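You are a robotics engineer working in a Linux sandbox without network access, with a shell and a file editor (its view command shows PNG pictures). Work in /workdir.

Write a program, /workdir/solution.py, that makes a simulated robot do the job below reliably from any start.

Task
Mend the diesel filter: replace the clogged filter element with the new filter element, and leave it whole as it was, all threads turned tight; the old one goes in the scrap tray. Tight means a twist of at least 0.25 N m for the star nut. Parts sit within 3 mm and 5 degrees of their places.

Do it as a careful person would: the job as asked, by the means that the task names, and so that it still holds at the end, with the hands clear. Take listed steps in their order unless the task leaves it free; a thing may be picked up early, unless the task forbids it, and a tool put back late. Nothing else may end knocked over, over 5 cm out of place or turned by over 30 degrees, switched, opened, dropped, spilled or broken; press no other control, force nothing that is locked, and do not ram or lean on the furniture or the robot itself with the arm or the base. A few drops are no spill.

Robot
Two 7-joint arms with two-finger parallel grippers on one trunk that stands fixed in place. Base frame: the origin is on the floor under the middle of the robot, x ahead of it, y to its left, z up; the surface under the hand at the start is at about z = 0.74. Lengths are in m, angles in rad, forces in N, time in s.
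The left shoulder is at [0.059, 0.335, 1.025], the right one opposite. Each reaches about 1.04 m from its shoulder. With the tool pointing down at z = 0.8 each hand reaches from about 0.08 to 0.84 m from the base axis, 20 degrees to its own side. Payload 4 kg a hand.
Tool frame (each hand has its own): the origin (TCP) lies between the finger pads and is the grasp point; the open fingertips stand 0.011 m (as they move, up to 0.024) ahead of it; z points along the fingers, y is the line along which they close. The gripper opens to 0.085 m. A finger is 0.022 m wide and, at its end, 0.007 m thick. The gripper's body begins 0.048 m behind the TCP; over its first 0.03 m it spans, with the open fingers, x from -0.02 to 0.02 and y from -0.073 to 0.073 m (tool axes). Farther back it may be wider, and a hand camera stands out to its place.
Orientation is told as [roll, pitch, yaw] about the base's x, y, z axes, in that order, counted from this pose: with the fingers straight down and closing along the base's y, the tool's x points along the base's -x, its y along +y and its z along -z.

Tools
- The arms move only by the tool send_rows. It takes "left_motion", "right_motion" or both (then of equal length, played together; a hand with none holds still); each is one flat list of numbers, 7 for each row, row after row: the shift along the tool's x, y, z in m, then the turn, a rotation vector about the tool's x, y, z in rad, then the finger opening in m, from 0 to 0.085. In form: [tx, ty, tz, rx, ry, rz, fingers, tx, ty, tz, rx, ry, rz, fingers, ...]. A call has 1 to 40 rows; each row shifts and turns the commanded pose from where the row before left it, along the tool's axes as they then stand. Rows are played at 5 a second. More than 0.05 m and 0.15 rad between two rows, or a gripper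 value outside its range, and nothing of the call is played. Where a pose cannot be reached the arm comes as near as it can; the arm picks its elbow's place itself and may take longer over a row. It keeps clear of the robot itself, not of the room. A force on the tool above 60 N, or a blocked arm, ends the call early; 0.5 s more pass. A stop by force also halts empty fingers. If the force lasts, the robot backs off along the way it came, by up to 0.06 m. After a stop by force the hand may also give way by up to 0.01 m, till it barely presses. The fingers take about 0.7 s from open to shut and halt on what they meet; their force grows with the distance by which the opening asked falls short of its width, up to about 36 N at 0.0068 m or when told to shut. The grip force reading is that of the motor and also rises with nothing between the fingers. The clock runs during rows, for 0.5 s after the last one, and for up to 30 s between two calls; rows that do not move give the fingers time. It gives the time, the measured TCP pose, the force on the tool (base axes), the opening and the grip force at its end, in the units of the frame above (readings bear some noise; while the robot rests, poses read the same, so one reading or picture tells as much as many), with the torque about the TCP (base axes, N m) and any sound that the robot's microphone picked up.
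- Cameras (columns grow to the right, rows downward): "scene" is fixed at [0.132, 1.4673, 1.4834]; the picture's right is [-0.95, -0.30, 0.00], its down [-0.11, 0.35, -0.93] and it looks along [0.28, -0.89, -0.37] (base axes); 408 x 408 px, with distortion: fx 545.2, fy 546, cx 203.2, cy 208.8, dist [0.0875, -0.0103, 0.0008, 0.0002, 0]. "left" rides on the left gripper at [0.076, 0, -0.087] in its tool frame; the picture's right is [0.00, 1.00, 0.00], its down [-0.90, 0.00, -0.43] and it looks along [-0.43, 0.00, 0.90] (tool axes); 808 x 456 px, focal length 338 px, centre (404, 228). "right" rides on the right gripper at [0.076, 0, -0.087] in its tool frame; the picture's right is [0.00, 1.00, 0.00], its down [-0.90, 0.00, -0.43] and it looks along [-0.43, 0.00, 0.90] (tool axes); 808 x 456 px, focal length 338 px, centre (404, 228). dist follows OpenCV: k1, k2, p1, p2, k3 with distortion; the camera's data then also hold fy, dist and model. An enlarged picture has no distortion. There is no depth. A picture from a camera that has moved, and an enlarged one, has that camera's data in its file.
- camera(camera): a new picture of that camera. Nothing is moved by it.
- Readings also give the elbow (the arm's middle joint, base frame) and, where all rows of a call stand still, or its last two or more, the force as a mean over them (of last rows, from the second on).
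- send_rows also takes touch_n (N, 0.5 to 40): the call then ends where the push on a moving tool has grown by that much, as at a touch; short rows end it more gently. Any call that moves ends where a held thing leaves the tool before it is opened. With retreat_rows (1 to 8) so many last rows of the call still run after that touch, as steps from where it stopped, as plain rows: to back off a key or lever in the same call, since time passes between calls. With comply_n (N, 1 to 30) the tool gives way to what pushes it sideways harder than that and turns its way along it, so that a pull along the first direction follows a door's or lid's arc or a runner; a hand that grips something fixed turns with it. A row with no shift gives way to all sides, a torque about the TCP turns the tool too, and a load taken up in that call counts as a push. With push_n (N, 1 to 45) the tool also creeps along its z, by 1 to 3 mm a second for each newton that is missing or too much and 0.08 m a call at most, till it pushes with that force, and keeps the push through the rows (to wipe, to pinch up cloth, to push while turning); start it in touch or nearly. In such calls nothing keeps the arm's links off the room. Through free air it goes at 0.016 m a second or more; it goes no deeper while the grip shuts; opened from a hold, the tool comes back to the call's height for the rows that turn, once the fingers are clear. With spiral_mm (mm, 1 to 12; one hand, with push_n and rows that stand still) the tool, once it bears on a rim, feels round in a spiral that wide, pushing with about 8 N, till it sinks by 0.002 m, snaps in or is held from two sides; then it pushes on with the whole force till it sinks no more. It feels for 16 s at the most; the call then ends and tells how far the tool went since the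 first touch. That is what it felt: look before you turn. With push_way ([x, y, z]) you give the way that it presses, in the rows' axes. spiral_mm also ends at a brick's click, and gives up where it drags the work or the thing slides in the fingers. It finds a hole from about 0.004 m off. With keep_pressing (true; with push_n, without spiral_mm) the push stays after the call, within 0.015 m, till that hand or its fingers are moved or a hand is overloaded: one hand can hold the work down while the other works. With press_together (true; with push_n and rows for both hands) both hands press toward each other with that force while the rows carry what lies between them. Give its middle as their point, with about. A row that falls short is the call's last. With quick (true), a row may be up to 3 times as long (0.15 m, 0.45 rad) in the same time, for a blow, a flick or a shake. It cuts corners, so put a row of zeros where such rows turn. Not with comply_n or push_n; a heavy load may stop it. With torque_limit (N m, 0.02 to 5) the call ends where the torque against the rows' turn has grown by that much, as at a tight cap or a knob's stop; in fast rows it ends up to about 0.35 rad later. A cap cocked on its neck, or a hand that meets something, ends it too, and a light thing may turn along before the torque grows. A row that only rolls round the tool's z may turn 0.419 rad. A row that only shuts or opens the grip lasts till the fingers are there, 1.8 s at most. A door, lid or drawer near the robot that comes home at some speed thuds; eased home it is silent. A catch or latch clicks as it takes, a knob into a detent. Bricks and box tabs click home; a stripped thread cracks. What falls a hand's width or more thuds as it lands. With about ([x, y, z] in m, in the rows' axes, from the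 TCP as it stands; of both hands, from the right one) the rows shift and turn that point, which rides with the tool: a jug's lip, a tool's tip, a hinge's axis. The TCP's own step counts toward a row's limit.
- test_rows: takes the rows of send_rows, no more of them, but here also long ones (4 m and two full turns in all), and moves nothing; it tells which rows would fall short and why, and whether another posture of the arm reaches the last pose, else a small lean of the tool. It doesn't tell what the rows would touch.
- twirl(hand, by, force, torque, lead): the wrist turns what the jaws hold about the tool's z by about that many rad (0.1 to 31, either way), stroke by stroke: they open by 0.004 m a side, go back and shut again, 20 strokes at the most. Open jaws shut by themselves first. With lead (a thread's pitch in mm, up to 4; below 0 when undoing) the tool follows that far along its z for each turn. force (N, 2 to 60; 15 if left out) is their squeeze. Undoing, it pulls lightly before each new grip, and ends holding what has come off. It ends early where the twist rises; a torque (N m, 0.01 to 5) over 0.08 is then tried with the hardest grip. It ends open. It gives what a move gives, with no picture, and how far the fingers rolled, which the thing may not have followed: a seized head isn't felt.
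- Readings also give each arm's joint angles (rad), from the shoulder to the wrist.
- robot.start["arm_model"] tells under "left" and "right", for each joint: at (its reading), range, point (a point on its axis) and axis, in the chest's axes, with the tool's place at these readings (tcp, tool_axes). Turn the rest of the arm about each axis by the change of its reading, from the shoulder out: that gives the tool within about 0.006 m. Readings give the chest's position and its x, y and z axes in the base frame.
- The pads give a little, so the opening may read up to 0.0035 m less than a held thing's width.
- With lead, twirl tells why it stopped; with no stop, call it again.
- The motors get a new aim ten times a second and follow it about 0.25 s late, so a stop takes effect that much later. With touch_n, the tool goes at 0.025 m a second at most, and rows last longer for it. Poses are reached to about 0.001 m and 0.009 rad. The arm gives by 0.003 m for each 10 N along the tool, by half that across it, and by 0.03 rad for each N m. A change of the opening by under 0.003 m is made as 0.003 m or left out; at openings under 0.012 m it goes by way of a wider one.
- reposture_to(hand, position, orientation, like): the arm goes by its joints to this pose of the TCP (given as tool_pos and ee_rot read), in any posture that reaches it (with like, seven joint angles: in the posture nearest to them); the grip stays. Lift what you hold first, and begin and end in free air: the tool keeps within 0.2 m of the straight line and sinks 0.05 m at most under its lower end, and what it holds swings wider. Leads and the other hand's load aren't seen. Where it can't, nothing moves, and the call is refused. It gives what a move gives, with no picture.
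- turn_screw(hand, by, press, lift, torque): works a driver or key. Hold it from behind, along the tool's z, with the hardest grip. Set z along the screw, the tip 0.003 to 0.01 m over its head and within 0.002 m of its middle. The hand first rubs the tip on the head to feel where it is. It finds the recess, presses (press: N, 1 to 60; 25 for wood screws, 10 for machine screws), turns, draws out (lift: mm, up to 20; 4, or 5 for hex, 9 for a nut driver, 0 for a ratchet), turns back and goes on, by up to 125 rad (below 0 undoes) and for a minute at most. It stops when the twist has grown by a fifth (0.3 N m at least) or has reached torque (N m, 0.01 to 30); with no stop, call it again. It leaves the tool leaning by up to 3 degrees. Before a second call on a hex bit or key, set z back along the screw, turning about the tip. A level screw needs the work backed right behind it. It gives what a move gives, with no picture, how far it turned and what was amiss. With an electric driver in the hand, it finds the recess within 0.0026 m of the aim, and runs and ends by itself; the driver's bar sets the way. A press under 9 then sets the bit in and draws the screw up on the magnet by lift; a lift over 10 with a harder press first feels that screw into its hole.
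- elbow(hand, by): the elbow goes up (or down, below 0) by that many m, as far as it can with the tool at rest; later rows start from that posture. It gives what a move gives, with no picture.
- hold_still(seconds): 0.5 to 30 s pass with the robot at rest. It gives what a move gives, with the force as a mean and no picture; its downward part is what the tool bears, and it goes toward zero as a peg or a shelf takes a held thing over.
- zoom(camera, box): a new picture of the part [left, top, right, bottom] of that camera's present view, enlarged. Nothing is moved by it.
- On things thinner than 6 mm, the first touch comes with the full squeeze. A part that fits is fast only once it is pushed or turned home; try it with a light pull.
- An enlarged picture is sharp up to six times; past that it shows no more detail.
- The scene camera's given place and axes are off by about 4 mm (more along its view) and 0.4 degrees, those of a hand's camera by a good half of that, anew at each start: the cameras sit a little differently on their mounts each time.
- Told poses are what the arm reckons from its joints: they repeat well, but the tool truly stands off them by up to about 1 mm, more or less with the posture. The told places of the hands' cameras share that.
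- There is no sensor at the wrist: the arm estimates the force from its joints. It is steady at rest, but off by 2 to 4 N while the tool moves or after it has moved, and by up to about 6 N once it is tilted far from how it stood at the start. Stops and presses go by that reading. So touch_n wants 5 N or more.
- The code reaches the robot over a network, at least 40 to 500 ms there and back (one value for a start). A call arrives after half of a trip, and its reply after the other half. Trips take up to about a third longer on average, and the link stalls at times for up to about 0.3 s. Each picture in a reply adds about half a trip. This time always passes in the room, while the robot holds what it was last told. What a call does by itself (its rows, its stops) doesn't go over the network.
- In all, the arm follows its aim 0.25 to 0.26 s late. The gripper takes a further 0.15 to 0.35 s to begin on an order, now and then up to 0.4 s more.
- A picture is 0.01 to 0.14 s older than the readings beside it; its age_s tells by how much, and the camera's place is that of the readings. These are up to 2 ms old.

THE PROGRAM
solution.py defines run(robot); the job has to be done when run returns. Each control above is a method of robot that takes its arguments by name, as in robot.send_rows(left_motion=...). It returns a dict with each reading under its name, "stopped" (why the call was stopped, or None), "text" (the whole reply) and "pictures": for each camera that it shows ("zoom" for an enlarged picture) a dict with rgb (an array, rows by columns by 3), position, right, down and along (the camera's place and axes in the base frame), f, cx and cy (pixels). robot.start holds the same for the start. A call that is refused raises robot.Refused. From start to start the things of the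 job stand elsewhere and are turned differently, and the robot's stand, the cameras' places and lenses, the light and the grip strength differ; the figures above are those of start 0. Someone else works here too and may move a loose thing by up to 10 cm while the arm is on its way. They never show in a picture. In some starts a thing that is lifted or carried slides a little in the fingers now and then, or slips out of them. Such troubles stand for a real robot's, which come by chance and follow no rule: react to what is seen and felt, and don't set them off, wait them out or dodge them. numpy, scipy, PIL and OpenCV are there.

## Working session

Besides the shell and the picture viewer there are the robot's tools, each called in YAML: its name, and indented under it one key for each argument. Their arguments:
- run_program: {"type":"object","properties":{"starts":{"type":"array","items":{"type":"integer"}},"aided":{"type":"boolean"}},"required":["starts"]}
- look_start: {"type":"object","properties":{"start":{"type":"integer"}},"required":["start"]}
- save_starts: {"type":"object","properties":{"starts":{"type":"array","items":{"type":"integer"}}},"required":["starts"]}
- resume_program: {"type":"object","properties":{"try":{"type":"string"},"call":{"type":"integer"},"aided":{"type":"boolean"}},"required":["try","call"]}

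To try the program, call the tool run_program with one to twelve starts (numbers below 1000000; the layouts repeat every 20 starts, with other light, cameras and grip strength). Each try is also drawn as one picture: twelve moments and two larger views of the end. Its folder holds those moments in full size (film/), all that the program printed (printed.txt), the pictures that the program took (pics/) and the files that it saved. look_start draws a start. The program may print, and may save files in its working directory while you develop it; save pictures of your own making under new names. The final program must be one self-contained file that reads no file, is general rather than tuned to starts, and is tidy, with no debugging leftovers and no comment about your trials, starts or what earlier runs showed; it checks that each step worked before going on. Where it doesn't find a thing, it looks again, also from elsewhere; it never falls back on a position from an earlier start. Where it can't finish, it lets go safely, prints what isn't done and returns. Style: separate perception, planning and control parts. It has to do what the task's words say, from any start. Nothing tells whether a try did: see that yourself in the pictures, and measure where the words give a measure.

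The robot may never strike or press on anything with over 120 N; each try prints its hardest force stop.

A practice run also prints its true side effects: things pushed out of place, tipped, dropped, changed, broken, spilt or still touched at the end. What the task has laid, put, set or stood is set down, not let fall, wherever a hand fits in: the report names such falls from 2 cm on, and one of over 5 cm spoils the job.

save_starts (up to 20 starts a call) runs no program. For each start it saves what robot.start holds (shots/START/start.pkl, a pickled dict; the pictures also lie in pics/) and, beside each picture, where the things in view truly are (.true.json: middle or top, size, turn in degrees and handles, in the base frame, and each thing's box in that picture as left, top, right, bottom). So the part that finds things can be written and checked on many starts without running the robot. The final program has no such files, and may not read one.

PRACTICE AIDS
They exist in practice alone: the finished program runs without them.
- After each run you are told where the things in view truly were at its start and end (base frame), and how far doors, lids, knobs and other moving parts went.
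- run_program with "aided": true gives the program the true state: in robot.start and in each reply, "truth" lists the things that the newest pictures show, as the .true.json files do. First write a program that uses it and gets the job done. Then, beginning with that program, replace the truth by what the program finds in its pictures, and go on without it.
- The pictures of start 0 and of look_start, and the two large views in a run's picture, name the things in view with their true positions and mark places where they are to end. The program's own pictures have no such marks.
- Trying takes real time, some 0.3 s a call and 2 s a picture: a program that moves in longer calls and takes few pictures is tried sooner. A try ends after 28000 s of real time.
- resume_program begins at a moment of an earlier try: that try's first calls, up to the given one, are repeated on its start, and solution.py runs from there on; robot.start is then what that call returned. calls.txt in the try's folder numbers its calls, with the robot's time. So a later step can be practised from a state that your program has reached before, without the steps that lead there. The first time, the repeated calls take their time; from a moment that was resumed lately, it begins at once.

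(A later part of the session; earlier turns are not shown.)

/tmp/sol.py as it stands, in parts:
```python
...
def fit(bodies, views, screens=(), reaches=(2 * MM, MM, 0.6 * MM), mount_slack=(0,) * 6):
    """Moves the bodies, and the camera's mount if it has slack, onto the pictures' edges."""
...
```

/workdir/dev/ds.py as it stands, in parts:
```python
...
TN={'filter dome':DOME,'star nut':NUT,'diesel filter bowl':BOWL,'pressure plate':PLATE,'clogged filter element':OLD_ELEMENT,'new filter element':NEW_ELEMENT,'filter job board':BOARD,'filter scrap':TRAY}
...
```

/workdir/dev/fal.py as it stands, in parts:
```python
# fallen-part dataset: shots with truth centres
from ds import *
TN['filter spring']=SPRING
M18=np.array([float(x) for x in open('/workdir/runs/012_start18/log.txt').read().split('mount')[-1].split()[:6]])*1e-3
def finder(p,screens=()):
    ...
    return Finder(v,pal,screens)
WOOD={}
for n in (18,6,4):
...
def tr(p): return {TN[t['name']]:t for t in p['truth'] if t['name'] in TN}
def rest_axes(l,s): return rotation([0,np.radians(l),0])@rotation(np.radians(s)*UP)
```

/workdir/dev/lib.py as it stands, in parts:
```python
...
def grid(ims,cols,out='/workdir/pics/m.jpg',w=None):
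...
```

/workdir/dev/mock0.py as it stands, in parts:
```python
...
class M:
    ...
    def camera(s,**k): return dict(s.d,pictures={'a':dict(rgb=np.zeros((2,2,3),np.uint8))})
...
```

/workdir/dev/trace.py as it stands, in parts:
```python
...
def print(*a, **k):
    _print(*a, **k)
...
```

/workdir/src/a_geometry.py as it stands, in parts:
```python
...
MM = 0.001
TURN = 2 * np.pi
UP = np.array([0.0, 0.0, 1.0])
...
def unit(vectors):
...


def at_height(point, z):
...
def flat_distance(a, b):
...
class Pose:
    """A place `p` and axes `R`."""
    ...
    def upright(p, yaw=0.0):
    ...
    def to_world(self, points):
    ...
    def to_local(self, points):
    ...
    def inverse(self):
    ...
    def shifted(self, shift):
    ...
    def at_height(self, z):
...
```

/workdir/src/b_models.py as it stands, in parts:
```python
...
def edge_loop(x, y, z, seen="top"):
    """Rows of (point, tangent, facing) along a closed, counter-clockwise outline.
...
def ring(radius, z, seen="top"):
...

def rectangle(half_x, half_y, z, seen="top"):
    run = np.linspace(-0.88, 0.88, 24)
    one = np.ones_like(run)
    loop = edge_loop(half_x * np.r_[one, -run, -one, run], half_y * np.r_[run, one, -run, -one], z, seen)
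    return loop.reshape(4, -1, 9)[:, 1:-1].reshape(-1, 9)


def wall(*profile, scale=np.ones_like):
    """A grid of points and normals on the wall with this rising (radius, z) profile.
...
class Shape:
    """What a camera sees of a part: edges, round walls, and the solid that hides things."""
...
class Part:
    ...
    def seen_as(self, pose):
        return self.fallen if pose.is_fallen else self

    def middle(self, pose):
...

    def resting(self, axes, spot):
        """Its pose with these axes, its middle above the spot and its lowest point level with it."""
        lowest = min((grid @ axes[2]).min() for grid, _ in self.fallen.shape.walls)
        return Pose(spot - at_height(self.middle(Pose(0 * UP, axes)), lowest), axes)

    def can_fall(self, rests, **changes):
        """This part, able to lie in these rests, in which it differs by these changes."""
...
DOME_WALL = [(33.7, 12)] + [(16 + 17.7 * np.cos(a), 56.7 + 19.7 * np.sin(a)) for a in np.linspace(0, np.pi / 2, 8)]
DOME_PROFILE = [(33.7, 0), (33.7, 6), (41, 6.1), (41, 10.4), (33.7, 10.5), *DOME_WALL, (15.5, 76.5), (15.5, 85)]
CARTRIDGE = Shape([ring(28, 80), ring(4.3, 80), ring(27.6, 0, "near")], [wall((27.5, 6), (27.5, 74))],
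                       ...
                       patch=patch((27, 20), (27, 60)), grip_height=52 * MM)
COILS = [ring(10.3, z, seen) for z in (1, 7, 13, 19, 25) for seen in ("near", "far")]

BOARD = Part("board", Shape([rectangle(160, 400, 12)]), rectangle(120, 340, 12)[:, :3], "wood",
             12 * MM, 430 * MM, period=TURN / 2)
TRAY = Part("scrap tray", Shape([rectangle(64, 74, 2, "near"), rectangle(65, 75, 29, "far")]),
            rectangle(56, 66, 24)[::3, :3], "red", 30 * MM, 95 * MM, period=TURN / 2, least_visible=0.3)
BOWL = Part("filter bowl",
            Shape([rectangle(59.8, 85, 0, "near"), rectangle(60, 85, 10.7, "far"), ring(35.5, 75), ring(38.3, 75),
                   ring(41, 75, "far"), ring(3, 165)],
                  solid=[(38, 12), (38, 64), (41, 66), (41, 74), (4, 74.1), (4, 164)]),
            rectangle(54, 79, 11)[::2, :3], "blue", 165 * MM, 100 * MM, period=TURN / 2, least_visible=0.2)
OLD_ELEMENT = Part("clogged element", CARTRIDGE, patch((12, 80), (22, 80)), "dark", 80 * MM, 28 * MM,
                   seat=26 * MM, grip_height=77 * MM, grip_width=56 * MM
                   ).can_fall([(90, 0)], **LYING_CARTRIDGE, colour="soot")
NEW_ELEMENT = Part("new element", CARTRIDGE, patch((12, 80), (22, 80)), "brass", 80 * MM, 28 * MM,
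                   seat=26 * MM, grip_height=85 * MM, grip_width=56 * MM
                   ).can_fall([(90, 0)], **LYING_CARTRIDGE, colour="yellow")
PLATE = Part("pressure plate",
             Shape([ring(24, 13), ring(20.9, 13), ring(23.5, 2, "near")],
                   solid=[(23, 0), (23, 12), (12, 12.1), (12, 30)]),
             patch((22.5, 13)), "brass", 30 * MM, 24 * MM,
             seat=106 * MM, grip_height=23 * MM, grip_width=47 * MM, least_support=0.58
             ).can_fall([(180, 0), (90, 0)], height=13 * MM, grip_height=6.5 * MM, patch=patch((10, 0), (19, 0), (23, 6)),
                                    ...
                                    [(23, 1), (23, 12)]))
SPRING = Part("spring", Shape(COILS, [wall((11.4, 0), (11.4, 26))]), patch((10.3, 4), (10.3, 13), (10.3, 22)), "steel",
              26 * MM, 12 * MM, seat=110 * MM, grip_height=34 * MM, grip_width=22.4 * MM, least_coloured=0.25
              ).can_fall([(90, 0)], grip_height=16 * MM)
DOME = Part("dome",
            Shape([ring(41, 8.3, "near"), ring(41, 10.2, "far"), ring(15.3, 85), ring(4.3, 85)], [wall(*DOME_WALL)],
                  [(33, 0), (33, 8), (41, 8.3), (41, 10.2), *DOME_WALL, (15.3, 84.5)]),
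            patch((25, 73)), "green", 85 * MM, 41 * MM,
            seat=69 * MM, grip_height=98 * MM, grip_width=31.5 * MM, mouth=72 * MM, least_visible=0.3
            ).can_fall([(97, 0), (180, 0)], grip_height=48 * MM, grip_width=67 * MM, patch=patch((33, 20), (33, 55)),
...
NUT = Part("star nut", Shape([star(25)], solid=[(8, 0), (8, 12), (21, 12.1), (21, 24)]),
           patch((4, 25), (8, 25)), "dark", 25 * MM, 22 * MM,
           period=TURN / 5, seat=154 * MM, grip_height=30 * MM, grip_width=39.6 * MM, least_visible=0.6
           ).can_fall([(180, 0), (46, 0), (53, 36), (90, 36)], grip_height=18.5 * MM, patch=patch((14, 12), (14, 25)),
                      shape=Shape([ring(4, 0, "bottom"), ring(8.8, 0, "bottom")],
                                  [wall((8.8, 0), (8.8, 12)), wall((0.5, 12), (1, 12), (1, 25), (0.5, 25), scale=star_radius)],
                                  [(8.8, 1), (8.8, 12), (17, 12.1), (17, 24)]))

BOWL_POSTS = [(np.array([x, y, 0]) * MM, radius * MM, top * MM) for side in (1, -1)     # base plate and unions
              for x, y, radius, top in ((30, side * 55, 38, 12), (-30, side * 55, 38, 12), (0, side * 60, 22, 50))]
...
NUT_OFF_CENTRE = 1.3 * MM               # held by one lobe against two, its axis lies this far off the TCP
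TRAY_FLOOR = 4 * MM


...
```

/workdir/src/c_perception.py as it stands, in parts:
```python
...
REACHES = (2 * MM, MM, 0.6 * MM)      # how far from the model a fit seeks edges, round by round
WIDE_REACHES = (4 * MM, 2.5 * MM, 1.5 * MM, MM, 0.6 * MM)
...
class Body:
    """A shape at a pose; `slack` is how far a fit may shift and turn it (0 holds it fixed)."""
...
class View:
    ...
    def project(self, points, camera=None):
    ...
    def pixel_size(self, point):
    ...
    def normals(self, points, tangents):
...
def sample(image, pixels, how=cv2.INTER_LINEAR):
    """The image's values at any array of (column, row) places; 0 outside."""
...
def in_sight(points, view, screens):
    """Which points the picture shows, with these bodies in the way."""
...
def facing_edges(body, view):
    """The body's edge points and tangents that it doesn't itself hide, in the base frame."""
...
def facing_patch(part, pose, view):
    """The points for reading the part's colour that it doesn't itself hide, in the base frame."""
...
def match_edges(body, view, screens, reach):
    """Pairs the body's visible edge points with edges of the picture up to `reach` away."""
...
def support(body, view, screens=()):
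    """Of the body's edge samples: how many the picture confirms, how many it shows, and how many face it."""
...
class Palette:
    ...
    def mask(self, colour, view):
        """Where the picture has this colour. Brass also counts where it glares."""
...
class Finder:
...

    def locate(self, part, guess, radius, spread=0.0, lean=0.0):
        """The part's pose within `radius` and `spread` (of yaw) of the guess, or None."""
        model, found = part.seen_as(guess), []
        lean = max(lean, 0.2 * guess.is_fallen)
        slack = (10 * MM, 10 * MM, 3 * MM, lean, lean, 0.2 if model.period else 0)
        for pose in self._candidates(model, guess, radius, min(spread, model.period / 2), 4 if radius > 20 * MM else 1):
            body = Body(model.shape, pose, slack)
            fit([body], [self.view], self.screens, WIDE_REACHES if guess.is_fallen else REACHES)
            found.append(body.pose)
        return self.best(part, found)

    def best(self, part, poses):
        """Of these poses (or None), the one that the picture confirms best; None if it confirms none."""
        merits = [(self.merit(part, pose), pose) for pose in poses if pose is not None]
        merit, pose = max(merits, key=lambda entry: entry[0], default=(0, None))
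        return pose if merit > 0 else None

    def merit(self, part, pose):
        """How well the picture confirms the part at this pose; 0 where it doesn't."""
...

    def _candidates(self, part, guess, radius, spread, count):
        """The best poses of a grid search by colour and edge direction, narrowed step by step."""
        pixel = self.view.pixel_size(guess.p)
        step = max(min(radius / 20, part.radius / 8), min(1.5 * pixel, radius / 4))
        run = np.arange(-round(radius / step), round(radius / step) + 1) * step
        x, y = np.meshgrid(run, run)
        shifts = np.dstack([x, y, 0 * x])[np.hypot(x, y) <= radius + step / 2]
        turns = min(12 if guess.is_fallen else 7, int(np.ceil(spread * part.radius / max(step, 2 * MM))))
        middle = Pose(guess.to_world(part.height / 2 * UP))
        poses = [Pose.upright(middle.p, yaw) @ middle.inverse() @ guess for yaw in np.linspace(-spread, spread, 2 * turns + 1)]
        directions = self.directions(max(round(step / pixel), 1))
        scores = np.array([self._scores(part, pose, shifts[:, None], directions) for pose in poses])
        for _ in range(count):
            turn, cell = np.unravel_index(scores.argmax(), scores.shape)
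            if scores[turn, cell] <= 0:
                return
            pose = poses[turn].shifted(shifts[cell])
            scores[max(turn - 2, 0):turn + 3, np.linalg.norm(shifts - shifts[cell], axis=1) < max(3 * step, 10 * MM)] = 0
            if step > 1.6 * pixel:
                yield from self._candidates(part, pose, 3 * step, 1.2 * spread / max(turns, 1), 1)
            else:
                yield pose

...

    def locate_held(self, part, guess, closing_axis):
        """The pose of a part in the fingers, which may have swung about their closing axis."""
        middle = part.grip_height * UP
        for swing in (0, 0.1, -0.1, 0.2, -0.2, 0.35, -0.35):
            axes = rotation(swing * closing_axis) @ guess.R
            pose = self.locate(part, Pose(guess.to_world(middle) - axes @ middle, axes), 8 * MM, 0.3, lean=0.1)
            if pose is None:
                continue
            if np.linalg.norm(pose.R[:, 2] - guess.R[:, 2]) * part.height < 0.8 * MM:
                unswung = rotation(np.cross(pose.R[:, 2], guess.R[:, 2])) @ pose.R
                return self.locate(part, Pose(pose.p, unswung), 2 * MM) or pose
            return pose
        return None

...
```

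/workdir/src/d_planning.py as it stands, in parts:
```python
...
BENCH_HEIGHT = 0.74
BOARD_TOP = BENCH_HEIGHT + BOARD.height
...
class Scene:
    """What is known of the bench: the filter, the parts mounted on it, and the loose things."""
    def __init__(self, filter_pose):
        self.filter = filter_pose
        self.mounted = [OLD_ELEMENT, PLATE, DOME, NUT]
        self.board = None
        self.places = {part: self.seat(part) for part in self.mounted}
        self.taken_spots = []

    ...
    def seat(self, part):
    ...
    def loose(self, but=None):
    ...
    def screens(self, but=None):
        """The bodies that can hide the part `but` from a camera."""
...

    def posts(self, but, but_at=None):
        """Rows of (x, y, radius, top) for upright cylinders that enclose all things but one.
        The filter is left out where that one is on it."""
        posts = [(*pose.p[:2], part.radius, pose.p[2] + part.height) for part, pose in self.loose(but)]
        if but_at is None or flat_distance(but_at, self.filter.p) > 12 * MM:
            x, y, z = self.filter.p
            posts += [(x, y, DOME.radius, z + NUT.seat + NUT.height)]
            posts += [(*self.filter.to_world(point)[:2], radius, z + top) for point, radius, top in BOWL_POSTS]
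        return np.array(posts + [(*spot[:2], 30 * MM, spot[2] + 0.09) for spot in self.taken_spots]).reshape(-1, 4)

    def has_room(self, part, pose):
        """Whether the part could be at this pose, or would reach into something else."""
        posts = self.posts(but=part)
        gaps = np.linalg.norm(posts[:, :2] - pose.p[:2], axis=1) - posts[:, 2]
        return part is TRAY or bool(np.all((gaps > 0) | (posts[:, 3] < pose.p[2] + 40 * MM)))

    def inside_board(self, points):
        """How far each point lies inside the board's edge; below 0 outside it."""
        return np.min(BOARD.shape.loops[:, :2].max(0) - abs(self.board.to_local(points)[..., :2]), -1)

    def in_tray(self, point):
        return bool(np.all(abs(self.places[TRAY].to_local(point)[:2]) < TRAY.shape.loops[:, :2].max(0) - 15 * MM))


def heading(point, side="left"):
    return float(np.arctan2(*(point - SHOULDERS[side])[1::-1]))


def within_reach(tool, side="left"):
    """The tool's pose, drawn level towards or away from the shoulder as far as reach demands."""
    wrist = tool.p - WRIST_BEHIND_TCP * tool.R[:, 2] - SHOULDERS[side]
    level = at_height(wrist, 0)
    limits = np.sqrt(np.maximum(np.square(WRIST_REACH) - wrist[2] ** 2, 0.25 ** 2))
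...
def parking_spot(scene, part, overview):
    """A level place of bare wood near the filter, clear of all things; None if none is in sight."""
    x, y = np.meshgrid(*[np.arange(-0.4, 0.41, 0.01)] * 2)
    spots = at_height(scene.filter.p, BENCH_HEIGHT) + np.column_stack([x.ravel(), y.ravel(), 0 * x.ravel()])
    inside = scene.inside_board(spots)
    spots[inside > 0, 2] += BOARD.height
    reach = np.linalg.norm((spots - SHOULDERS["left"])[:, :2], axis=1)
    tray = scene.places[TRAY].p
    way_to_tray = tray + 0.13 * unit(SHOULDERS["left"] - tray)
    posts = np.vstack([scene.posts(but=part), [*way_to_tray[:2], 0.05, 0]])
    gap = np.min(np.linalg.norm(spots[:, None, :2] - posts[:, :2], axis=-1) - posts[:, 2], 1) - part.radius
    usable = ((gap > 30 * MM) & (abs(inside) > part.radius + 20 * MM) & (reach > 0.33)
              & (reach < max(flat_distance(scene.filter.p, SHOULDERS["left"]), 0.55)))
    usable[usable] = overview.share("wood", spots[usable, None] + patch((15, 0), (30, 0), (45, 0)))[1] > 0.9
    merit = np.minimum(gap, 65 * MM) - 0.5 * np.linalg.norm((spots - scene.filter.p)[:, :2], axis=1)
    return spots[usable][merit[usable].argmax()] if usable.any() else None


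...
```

View /workdir/pics/m.jpg

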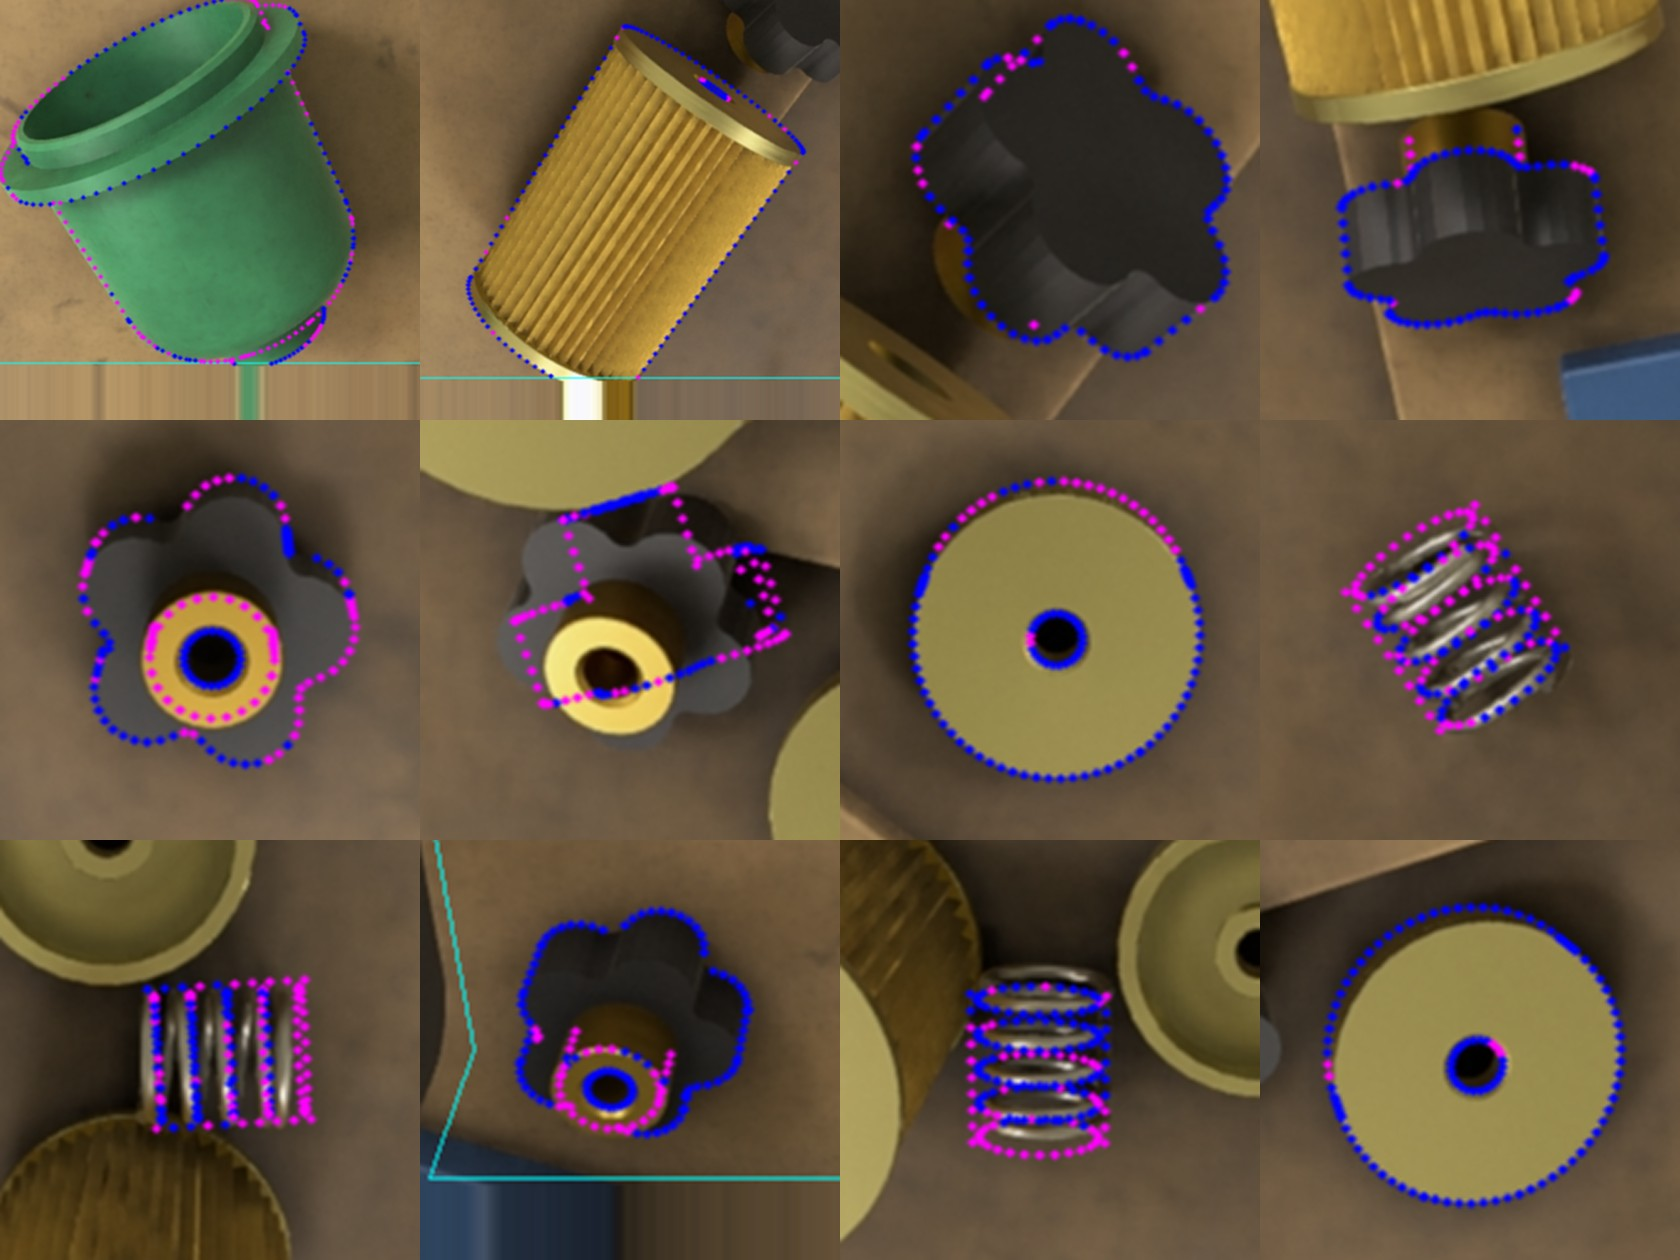

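```bash
cd /workdir && cat > /tmp/v2.py <<'E'
import sys; sys.path.insert(0,'/workdir/dev')
from fal import *
def cases(P,lst):
    out=[]
    for r,n,z,rest in lst:
        p=get(r,n); t=tr(p).get(P)
        if t is None: continue
        F=finder(p); g=P.resting(rest_axes(*rest),at_height(t['centre'],z)); res=[]
        for pose in F._candidates(P.fallen,g,.021,np.pi,3):
            b=Body(P.fallen.shape,pose,(.01,.01,.003,.2,.2,.2)); fit([b],[F.view],(),WIDE_REACHES); s=support(b,F.view); res.append((s[0]-.4*s[1],b,s))
        if not res: continue
        e,b,s=max(res,key=lambda x:x[0]); print(r,n,t['tilt'],round(np.degrees(b.pose.lean)),np.round(s),np.round((P.middle(b.pose)-t['centre'])*1e3,1))
        if s[0]>.42*s[1] and s[1]>.6*s[2]: out.append((F.view,b.pose,np.array(t['centre'])))
    return out
def tune(P,make,x0,cs,step=.7):
    def cost(x):
        sh=make(*x); tot=0
        for i,(v,pose,c) in enumerate(cs):
            b=Body(sh,pose,(.01,.01,.001,.05,.05,.1)); fit([b],[v],(),(1.5*MM,.8*MM)); _,_,_,off,con=match_edges(b,v,(),1.5*MM)
            tot+=np.mean(np.exp(-(off*v.pixel_size(pose.p)/.0004)**2)*np.clip(con/.06-.5,0,1))
        return tot/len(cs)
    cs=[(v,pose.shifted(unit(pose.p-v.camera.p)*(P.middle(pose)-c)[2]/-unit(pose.p-v.camera.p)[2]),c) for v,pose,c in cs]
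    x=np.array(x0,float); best=cost(x); print('start',best)
    for st in (step,step,step/2):
        for i in range(len(x)):
            for d in (st,-st):
                while True:
                    y=x.copy(); y[i]+=d; c=cost(y)
                    if c>best+.002: x,best=y,c
                    else: break
        print(np.round(x,1),round(best,3),flush=True)
def dome(rs,z0,z1,rf,rw0,rw,zs,top,rn):
    prof=[(rs,0),(rs,z0),(rf,z0+.1),(rf,z1),(rw0,z1+.1)]+[(16+(rw-16)*np.cos(a),zs+(top-zs)*np.sin(a)) for a in np.linspace(0,np.pi/2,8)]+[(rn,top+.1),(rn,85)]
    return Shape([ring(4.3,85)],[wall((30,0),*prof,(9,85))],prof)
S='_start18'
cs=cases(DOME,[('016'+S,21,.752,(97,0)),('016'+S,20,.752,(97,0)),('016'+S,13,.752,(97,0)),('015'+S,11,.74,(97,0)),('015'+S,9,.74,(97,0)),('015'+S,10,.74,(97,0))]+[('018_start6',n,.746,(90,0)) for n in (48,49,50)])
tune(DOME,dome,(33.7,6,10.4,41,33.7,33.7,56.7,76.4,15.5),cs)
def nut(rh,zh,ro,k): return Shape([ring(ro,0,'bottom')],[wall((5,0),(rh,0),(rh,zh)),wall((0.5,zh),(k/20,zh),(k/20,25),(0.5,25),scale=star_radius)],[(rh,1),(rh,zh),(17,zh+.1),(17,24)])
cs=cases(NUT,[('016'+S,15,.752,(53,36)),('016'+S,19,.752,(53,36)),('017'+S,19,.74,(180,0)),('014'+S,15,.752,(180,0)),('015'+S,17,.74,(160,0)),('015'+S,17,.74,(160,36))])
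tune(NUT,nut,(9.8,12,4,20),cs,.4)
ims=[]
for r,n in (('016',23),('017',21),('017',17),('014',17)):
    p=get(r+S,n); u=finder(p).view.project(np.array(tr(p)[SPRING]['centre'])); ims.append(cv2.resize(cv2.getRectSubPix(p['rgb'],(110,110),(float(u[0]),float(u[1]))),(440,440),interpolation=cv2.INTER_CUBIC))
grid(ims,4)
E
time python3 /tmp/v2.py
```

```text
016_start18 21 97 97 [119. 219. 229.] [-1.3 -0.5 -3.1]
016_start18 20 97 93 [132. 235. 235.] [-1.1  2.  -1.4]
016_start18 13 97 107 [ 52. 137. 244.] [-2.1 -5.7 -6.1]
015_start18 11 97 96 [155. 268. 268.] [-0.4  5.6  1.3]
015_start18 9 97 98 [185. 242. 242.] [ 0.5  1.9 -0.8]
015_start18 10 97 98 [170. 255. 255.] [ 0.1  2.9 -2.7]
018_start6 48 85 94 [ 96. 239. 277.] [-3.2  1.5  0.3]
018_start6 49 85 82 [167. 302. 302.] [-5.5  1.8  7.8]
018_start6 50 85 86 [238. 321. 321.] [-2.5  1.9  1.9]
start 0.3379908725326775
[31.6  6.  10.4 40.3 34.4 33.7 56.7 76.4 14.8] 0.405
[31.6  6.  10.4 40.3 34.4 33.7 56.7 76.4 14.8] 0.405
[31.6  6.  10.4 40.3 34.4 33.7 56.7 76.8 14.8] 0.408
016_start18 15 52 52 [69. 91. 91.] [-0.7  0.9  0.3]
016_start18 19 52 52 [71. 90. 90.] [-0.1  0.8  0.3]
017_start18 19 180 178 [ 72. 156. 156.] [-0.4 -0.2  2.5]
014_start18 15 180 177 [104. 140. 140.] [-1.7 -1.4 -3.2]
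015_start18 17 159 163 [ 73. 152. 152.] [-0.2  0.9  1.9]
015_start18 17 159 163 [ 79. 153. 153.] [-0.4  0.8  1.3]
start 0.6244632063094736
[10.2 11.6  4.  20. ] 0.679
[10.2 11.6  4.  20. ] 0.679
[10.2 11.8  4.  20. ] 0.683
real	0m24.738s
user	0m21.354s
sys	0m0.290s
```

View /workdir/pics/m.jpg

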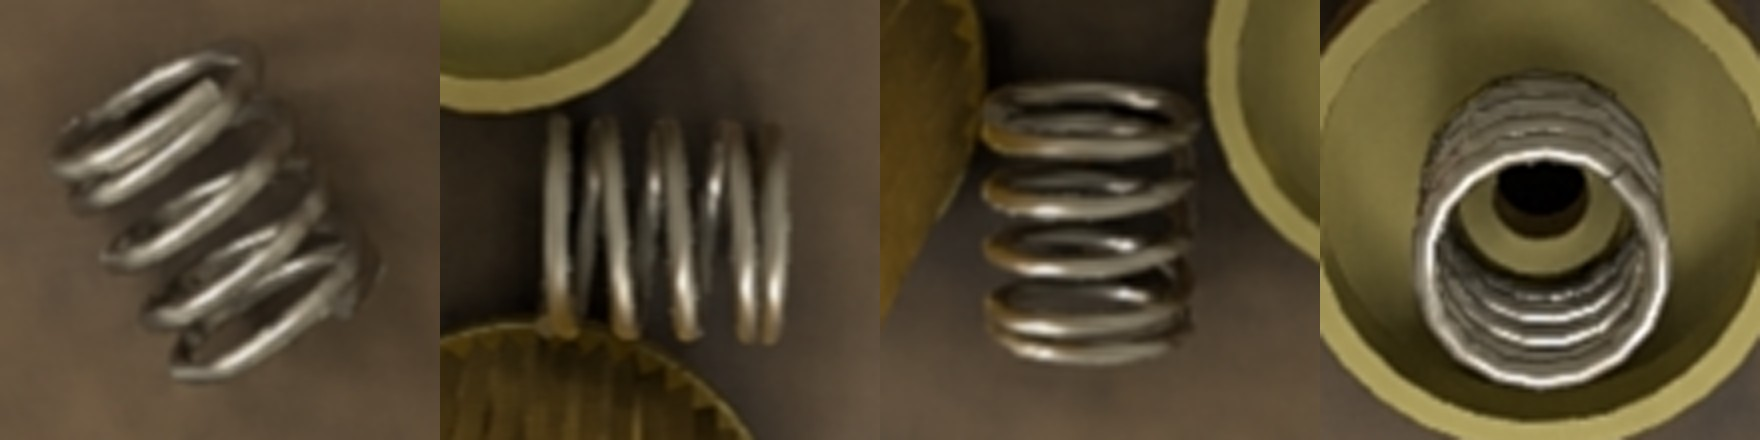

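```bash
cd /workdir && python3 - <<'E'
def sub(f,a,b):
    s=open(f).read(); assert s.count(a)==1,(f,a,s.count(a)); open(f,'w').write(s.replace(a,b))
B='src/b_models.py'
sub(B,"[(33.7, 0), (33.7, 6), (41, 6.1), (41, 10.4), (33.7, 10.5), *DOME_WALL, (15.5, 76.5), (15.5, 85)]","[(31.6, 0), (31.6, 6), (40.5, 6.1), (40.5, 10.4), (34.3, 10.5), *DOME_WALL[1:], (15, 76.5), (15, 85)]")
sub(B,'''Shape([ring(4, 0, "bottom"), ring(8.8, 0, "bottom")],
                                  [wall((8.8, 0), (8.8, 12)), wall((0.5, 12), (1, 12), (1, 25), (0.5, 25), scale=star_radius)],
                                  [(8.8, 1), (8.8, 12), (17, 12.1), (17, 24)]))''','''Shape([ring(4, 0, "bottom"), ring(10.1, 0, "bottom")],
                                  [wall((10.1, 0), (10.1, 12)), wall((0.9, 12), (1, 12), (1, 25), (0.9, 25), scale=star_radius)],
                                  [(10, 1), (10, 12), (17, 12.1), (17, 24)]))''')
sub(B,"[(180, 0), (46, 0), (53, 36), (90, 36)]","[(180, 0), (160, 0), (46, 0), (53, 36), (90, 36)]")
sub(B,'''COILS = [ring(10.3, z, seen) for z in (1, 7, 13, 19, 25) for seen in ("near", "far")]
''','')
sub(B,'''def rectangle(''','''def coil(lift):
    turns = np.linspace(0, 5, 120)
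    z = np.interp(turns, (0, 1, 4, 5), (0, 2.2, 21.3, 23.5)) + lift
    return edge_loop(10.2 * np.cos(TURN * turns), 10.2 * np.sin(TURN * turns), z, "near")[1:-1]


def rectangle(''')
sub(B,'''Shape(COILS, [wall((11.4, 0), (11.4, 26))]), patch''','''Shape([ring(11.4, 25), ring(9, 25), coil(2.5)[::2]]), patch''')
sub(B,'''.can_fall([(90, 0)], grip_height=16 * MM)''','''.can_fall([(90, 0), (90, 120), (90, 240)], grip_height=16 * MM,
                         shape=Shape([coil(0), coil(2.5)], [wall((11.4, 0), (11.4, 26))]))''')
E
python3 /tmp/v1.py | grep -v element
```

```text
016 21 dome 2.7s 97 rest 97 lean 97 [-1.1 -0.1 -1.7] [147. 220. 229.] 0.67 col 0.97 [(-25, 180), (-26, 180), (-29, 180), (-29, 180)]
016 15 star nut 3.1s 52 rest 53 lean 52 [-0.7  1.   0.3] [70. 93. 93.] 0.75 col 0.94 [(31, 46), (6, 53), (-11, 53), (-14, 46)]
016 19 star nut 3.0s 52 rest 53 lean 52 [-0.2  0.5 -0.6] [74. 92. 92.] 0.80 col 1.00 [(19, 90), (0, 53), (-3, 53), (-4, 90)]
017 19 star nut 3.8s 180 rest 180 lean 179 [-0.4  0.7 -0.2] [106. 156. 156.] 0.68 col 0.83 [(33, 160), (32, 180), (31, 160), (30, 180)]
015 17 star nut 3.2s 159 rest 160 lean 158 [-0.6  1.5 -2.5] [ 74. 150. 150.] 0.49 col 0.67 [(7, 53), (7, 46), (3, 160), (3, 180)]
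016 17 pressure plate 1.6s 180 rest 180 lean 177 [-1.2  0.4  3.4] [ 89. 109. 109.] 0.82 col 0.92 [(43, 180), (42, 180), (42, 180), (-11, 90)]
016 23 spring 1.3s 90 rest 90 lean 91 [-0.5  1.  -0.2] [ 80. 134. 134.] 0.60 col 0.67 [(16, 90), (15, 90), (8, 90), (7, 90)]
017 21 spring 1.3s 90 rest 90 lean 90 [0.2 0.3 2.3] [101. 134. 134.] 0.76 col 0.46 [(47, 90), (41, 90), (39, 90), (30, 90)]
014 15 star nut 2.7s 180 rest 180 lean 178 [-1.7 -1.1 -2.7] [129. 138. 138.] 0.93 col 0.83 [(72, 180), (71, 180), (70, 180), (70, 160)]
017 17 spring 1.9s 90 rest 90 lean 88 [1.1 1.6 0.3] [ 99. 134. 134.] 0.74 col 0.51 [(44, 90), (44, 90), (42, 90), (41, 90)]
015 19 pressure plate 1.2s 180 rest 180 lean 178 [0.1 0.8 3.8] [ 98. 109. 109.] 0.90 col 0.88 [(53, 180), (52, 180), (52, 180), (-4, 90)]
```

```bash
cd /workdir && python3 - <<'E'
def sub(f,a,b):
    s=open(f).read(); assert s.count(a)==1,(f,a,s.count(a)); open(f,'w').write(s.replace(a,b))
def between(f,a,b,new):
    s=open(f).read(); i=s.index(a); j=s.index(b,i); open(f,'w').write(s[:i]+new+s[j:])
B='src/b_models.py'; C='src/c_perception.py'; D='src/d_planning.py'
between(C,'    def locate(self','    def best(','''    def locate(self, part, guess, radius, spread=0.0, lean=0.0, floor=None):
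        """The part's pose within `radius` and `spread` (of yaw) of the guess, or None.
        The search follows the heights that `floor` tells, if that is given."""
        model, found = part.seen_as(guess), []
        lean = max(lean, 0.2 * guess.is_fallen)
        slack = (10 * MM, 10 * MM, 3 * MM, lean, lean, 0.2 if model.period else 0)
        count = 4 if radius > 20 * MM else 1
        for pose in self._candidates(model, guess, radius, min(spread, model.period / 2), count, floor):
            body = Body(model.shape, pose, slack)
            fit([body], [self.view], self.screens, WIDE_REACHES if lean > 0.1 else REACHES)
            found.append(body.pose)
        return self.best(part, found)

    def locate_loose(self, part, near, radius, floor):
        """The poses, standing or lying, that the picture allows for the part round this place."""
        spot = at_height(near, floor(near))
        found = [self.locate(part, Pose(spot), radius, TURN, floor=floor)
                 or self.locate(part, Pose(spot), radius, TURN, 0.2, floor)]
        for lean, spin in part.rests:
            axes = Rotation.from_euler("zy", (spin, lean), degrees=True).as_matrix()
            found.append(self.locate(part, part.resting(axes, spot), radius, TURN, floor=floor))
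        return [pose for pose in found if pose is not None]

''')
between(C,'    def _candidates(','    def locate_held','''    def _candidates(self, part, guess, radius, spread, count, floor=None):
        """The best poses of a grid search by colour and edge direction, narrowed step by step."""
        pixel = self.view.pixel_size(guess.p)
        step = max(min(radius / 20, part.radius / 8), min(1.5 * pixel, radius / 4))
        run = np.arange(-round(radius / step), round(radius / step) + 1) * step
        x, y = np.meshgrid(run, run)
        shifts = np.dstack([x, y, 0 * x])[np.hypot(x, y) <= radius + step / 2]
        middle = Pose(guess.to_world(part.height / 2 * UP))
        if floor:
            shifts[:, 2] = floor(middle.p + shifts) - floor(middle.p)
        colour = self._colour_shares(part, guess, shifts)
        shifts = shifts[colour >= 0.25 * colour.max()]
        turns = min(12 if guess.is_fallen else 7, int(np.ceil(spread * part.radius / max(step, 2 * MM))))
        poses = [Pose.upright(middle.p, yaw) @ middle.inverse() @ guess
                 for yaw in np.linspace(-spread, spread, 2 * turns + 1)]
        directions = self.directions(max(round(step / pixel), 1))
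        scores = np.array([self._scores(part, pose, shifts, directions) for pose in poses])
        for _ in range(count):
            turn, cell = np.unravel_index(scores.argmax(), scores.shape)
            if scores[turn, cell] <= 0:
                return
            pose = poses[turn].shifted(shifts[cell])
            scores[max(turn - 2, 0):turn + 3, np.linalg.norm(shifts - shifts[cell], axis=1) < max(3 * step, 10 * MM)] = 0
            if step > 1.6 * pixel:
                yield from self._candidates(part, pose, 3 * step, 1.2 * spread / max(turns, 1), 1)
            else:
                yield pose

    def _colour_shares(self, part, pose, shifts):
        points = facing_patch(part, pose, self.view)[::1 + len(part.patch) // 24] + shifts[:, None]
        return sample(self.mask(part.colour), self.view.project(points)).sum(1) / max(points.shape[1], 1)

    def _scores(self, part, pose, shifts, directions):
        view = self.view
        colour = self._colour_shares(part, pose, shifts)
        likely = colour > min(0.9 * part.least_coloured, 0.6 * colour.max())
        points, tangents = facing_edges(Body(part.shape, pose), view)
        stride = 1 + len(points) // 100
        points = points[::stride] + shifts[likely, None]
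        x, y = np.moveaxis(view.normals(points, tangents[::stride]), -1, 0)
        found = sample(directions, view.project(points))
        scores = np.zeros(len(shifts))
        scores[likely] = np.mean(found[..., 0] * (x * x - y * y) + found[..., 1] * 2 * x * y, 1) + 0.15 * colour[likely]
        return scores

''')
sub(C,"shifts = shifts[colour >= 0.25 * colour.max()]","shifts = shifts[colour > 0.25 * colour.max()]\n        if not len(shifts):\n            return")
between(D,'    def posts(self','def heading(','''    def posts(self, but, but_at=None):
        """Rows of (x, y, radius, top) for upright cylinders that enclose all things but one.
        The filter is left out where that one is on it."""
        posts = [part.post(pose) for part, pose in self.loose(but)]
        if but_at is None or flat_distance(but_at, self.filter.p) > 12 * MM:
            x, y, z = self.filter.p
            posts += [(x, y, DOME.radius, z + NUT.seat + NUT.height)]
            posts += [(*self.filter.to_world(point)[:2], radius, z + top) for point, radius, top in BOWL_POSTS]
        return np.array(posts + self.obstacles).reshape(-1, 4)

    def has_room(self, part, pose):
        """Whether the part could be at this pose, or would reach into something else."""
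        posts, middle = self.posts(but=part), part.middle(pose)
        gaps = np.linalg.norm(posts[:, :2] - middle[:2], axis=1) - posts[:, 2]
        return part is TRAY or bool(np.all((gaps > 0) | (posts[:, 3] < middle[2])))

    def floor(self, points):
        """The height of the bench, the board or the filter's base plate under each point."""
        return (BENCH_HEIGHT + BOARD.height * (depth_inside(BOARD, self.board, points) > 0)
                + BASE_PLATE * (depth_inside(BOWL, self.filter, points) > 0))

    def is_scrapped(self):
        middle = OLD_ELEMENT.middle(self.places[OLD_ELEMENT])
        return depth_inside(TRAY, self.places[TRAY], middle) > 15 * MM and middle[2] < BOARD_TOP + 55 * MM


def depth_inside(part, pose, points):
    """How far each point lies inside the outline of a rectangular part; below 0 outside it."""
    return np.min(part.shape.loops[:, :2].max(0) - abs(pose.to_local(points)[..., :2]), -1)


''')
sub(D,"self.taken_spots = []","self.obstacles = []     # posts where the hand met something unseen")
sub(D,"inside = scene.inside_board(spots)","inside = depth_inside(BOARD, scene.board, spots)")
sub(B,"TRAY_FLOOR = 4 * MM","TRAY_FLOOR = 4 * MM\nBASE_PLATE = 11 * MM")
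sub(B,'''    def resting(self''','''    def post(self, pose):
        """The x, y, radius and top of an upright cylinder round it."""
        middle, half = self.middle(pose), self.seen_as(pose).height / 2
        cos, sin = abs(np.cos(pose.lean)), np.sin(pose.lean)
        return (*middle[:2], np.hypot(self.radius, half * sin), middle[2] + half * cos + self.radius * sin)

    def resting(self''')
sub(B,"return self.fallen if pose.is_fallen else self","return self.fallen if pose.is_fallen and self.fallen else self")
E
cat > dev/t5.py <<'E'
# wide search for dropped parts in tour/near shots
from fal import *
import time,multiprocessing as mp
use(globals(),'a','b','c','d'); import ds,fal
for k,v in list(globals().items()):
    if k[0]!='_' and k not in('TN',) and hasattr(ds,k): setattr(ds,k,v); setattr(fal,k,v)
NM={P.name:P for P in (BOARD,TRAY,BOWL,OLD_ELEMENT,NEW_ELEMENT,PLATE,DOME,NUT,SPRING)}
for k in TN: TN[k]=NM[TN[k].name]
def job(a):
    r,n=a; p=get(r,n); t=tr(p); out=[]
    if r.endswith('18'): sc=Scene(Pose([.585,.07,.752])); mounted=[OLD_ELEMENT]
    else:
        f=at_height(t[BOWL]['centre'],.752); sc=Scene(Pose.upright(f,np.radians(t[BOWL]['yaw']+90))); mounted=[P for P in (OLD_ELEMENT,NEW_ELEMENT,PLATE,DOME) if P in t and flat_distance(t[P]['centre'],f)<.01]
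    sc.board=Pose(sc.filter.p+[.07,0,-.012]); sc.mounted=mounted; sc.places={P:sc.seat(P) for P in mounted}
    for P in PS:
        if P in mounted: continue
        sc.places={P:sc.seat(P) for P in mounted}
        for Q in (NEW_ELEMENT,PLATE,DOME,NUT):
            if Q in t and Q is not P and Q not in mounted and t[Q]['tilt']<5: sc.places[Q]=Pose(at_height(t[Q]['centre'],t[Q]['foot_top_z'][0]))
        F=finder(p,sc.screens(P)); t0=time.process_time()
        ps=[q for q in F.locate_loose(P,p['tcp'],.25,sc.floor) if sc.has_room(P,q)]; q=F.best(P,ps); t0=time.process_time()-t0
        c=np.array(t[P]['centre']) if P in t else None
        near=c is not None and flat_distance(c,p['tcp'])<.25 and c[2]>.7 and in_sight(c[None],F.view,F.screens)[0]
        if q is None: s='MISS' if near else '-'
        else:
            m=P.middle(q) if P is not PLATE else q.to_world(6.5*MM*UP); e=np.linalg.norm(m-c)*1e3 if c is not None else 999
            dl=abs(np.degrees(q.lean)-t[P]['tilt']) if c is not None else 0
            if P in(SPRING,NEW_ELEMENT) and c is not None: dl=min(dl,abs(180-np.degrees(q.lean)-t[P]['tilt']))
            s=(f'ok {e:.0f}mm' if e<12 and dl<14 else f'LEAN {np.degrees(q.lean):.0f}/{t[P]["tilt"]}' if e<20 else f'FALSE {np.round(m,2)} l{np.degrees(q.lean):.0f}'+'!'*int(near))+f' m{F.merit(P,q):.0f}'
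        out.append(f'{P.name.split()[-1]}: {s} {t0:.0f}s')
    return f'{r[:3]}/{n} '+' | '.join(out)
if __name__=='__main__':
    PS=[NM[k] for k in NM if k.split()[-1] in sys.argv[1].split(',') and k!='clogged element']
    L=[(f'{r}_start18',n) for r in ('014','015','016','017') for n in map(int,sys.argv[2].split(','))]
    with mp.Pool(2) as pool:
        for s in pool.imap(job,L): print(s,flush=True)
E
cd dev && time OMP_NUM_THREADS=1 python3 t5.py element,plate,dome,nut,spring 9,10,11,12,13
```

```text
014/9 element: - 1s | plate: - 1s | dome: - 2s | nut: ok 5mm m76 5s | spring: FALSE [0.58 0.2  0.76] l0 m17 22s
014/10 element: - 1s | plate: ok 3mm m58 1s | dome: LEAN 95/55 m23 2s | nut: - 5s | spring: - 17s
014/11 element: LEAN 82/90 m37 1s | plate: - 1s | dome: - 1s | nut: - 5s | spring: - 26s
014/12 element: - 1s | plate: ok 1mm m82 1s | dome: - 1s | nut: FALSE [ 0.23 -0.14  0.75] l55 m12 8s | spring: - 31s
014/13 element: ok 2mm m44 1s | plate: - 1s | dome: - 2s | nut: ok 3mm m89 4s | spring: - 7s
015/9 element: ok 1mm m66 1s | plate: ok 7mm m50 1s | dome: ok 1mm m87 2s | nut: ok 2mm m73 4s | spring: FALSE [0.48 0.12 0.75] l0 m7 25s
015/10 element: ok 3mm m82 1s | plate: ok 3mm m55 1s | dome: ok 4mm m84 2s | nut: ok 2mm m67 6s | spring: - 15s
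015/11 element: ok 2mm m89 1s | plate: ok 4mm m40 1s | dome: ok 4mm m102 2s | nut: ok 6mm m56 6s | spring: - 34s
015/12 element: ok 2mm m65 1s | plate: ok 5mm m52 1s | dome: - 1s | nut: ok 2mm m77 7s | spring: FALSE [0.48 0.12 0.75] l0 m8 31s
015/13 element: ok 3mm m60 1s | plate: MISS 1s | dome: - 2s | nut: ok 3mm m49 3s | spring: FALSE [0.47 0.12 0.75] l19 m19 10s
016/9 element: MISS 1s | plate: ok 5mm m53 1s | dome: - 1s | nut: ok 2mm m39 5s | spring: ok 3mm m42 22s
016/10 element: - 1s | plate: ok 4mm m47 1s | dome: - 0s | nut: ok 2mm m29 6s | spring: MISS 16s
016/11 element: ok 1mm m35 1s | plate: - 1s | dome: - 0s | nut: ok 4mm m13 5s | spring: FALSE [0.51 0.18 0.76] l93 m12 27s
016/12 element: - 1s | plate: ok 4mm m50 1s | dome: - 0s | nut: FALSE [ 0.23 -0.14  0.75] l55 m13 7s | spring: LEAN 0/90 m14 29s
016/13 element: ok 2mm m58 1s | plate: ok 5mm m50 1s | dome: ok 1mm m39 1s | nut: LEAN 9/52 m15 3s | spring: FALSE [0.53 0.05 0.77] l95 m9 8s
017/9 element: ok 3mm m90 1s | plate: ok 4mm m76 1s | dome: - 0s | nut: ok 1mm m53 5s | spring: FALSE [0.41 0.22 0.75] l0! m12 22s
017/10 element: ok 3mm m82 1s | plate: ok 4mm m64 1s | dome: - 0s | nut: ok 1mm m55 6s | spring: - 17s
017/11 element: ok 4mm m83 1s | plate: - 1s | dome: - 0s | nut: ok 2mm m73 5s | spring: - 30s
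017/12 element: ok 2mm m50 1s | plate: ok 3mm m69 1s | dome: - 0s | nut: FALSE [ 0.23 -0.14  0.75] l55 m13 8s | spring: ok 5mm m24 32s
017/13 element: ok 5mm m52 1s | plate: FALSE [0.47 0.03 0.76] l96 m20 1s | dome: MISS 2s | nut: ok 4mm m74 3s | spring: FALSE [0.41 0.22 0.75] l0 m10 10s
real	5m48.157s
user	9m0.887s
sys	0m58.321s
```

```bash
cd /workdir/dev && cat > /tmp/v3.py <<'E'
import sys; sys.path.insert(0,'/workdir/dev')
from fal import *
ims=[]
for r,n in (('016',10),('017',12),('016',12)):
    p=get(r+'_start18',n); F=finder(p); u=F.view.project(np.array(tr(p)[SPRING]['centre'])).astype(int); im=p['rgb'].copy(); cv2.circle(im,tuple(map(int,u)),25,(255,0,0),1)
    ims+=[im,np.uint8(np.dstack([F.mask('steel')]*3)*255)]
grid(ims,2,w=760)
E
python3 /tmp/v3.py
```

```text
(no output)
```

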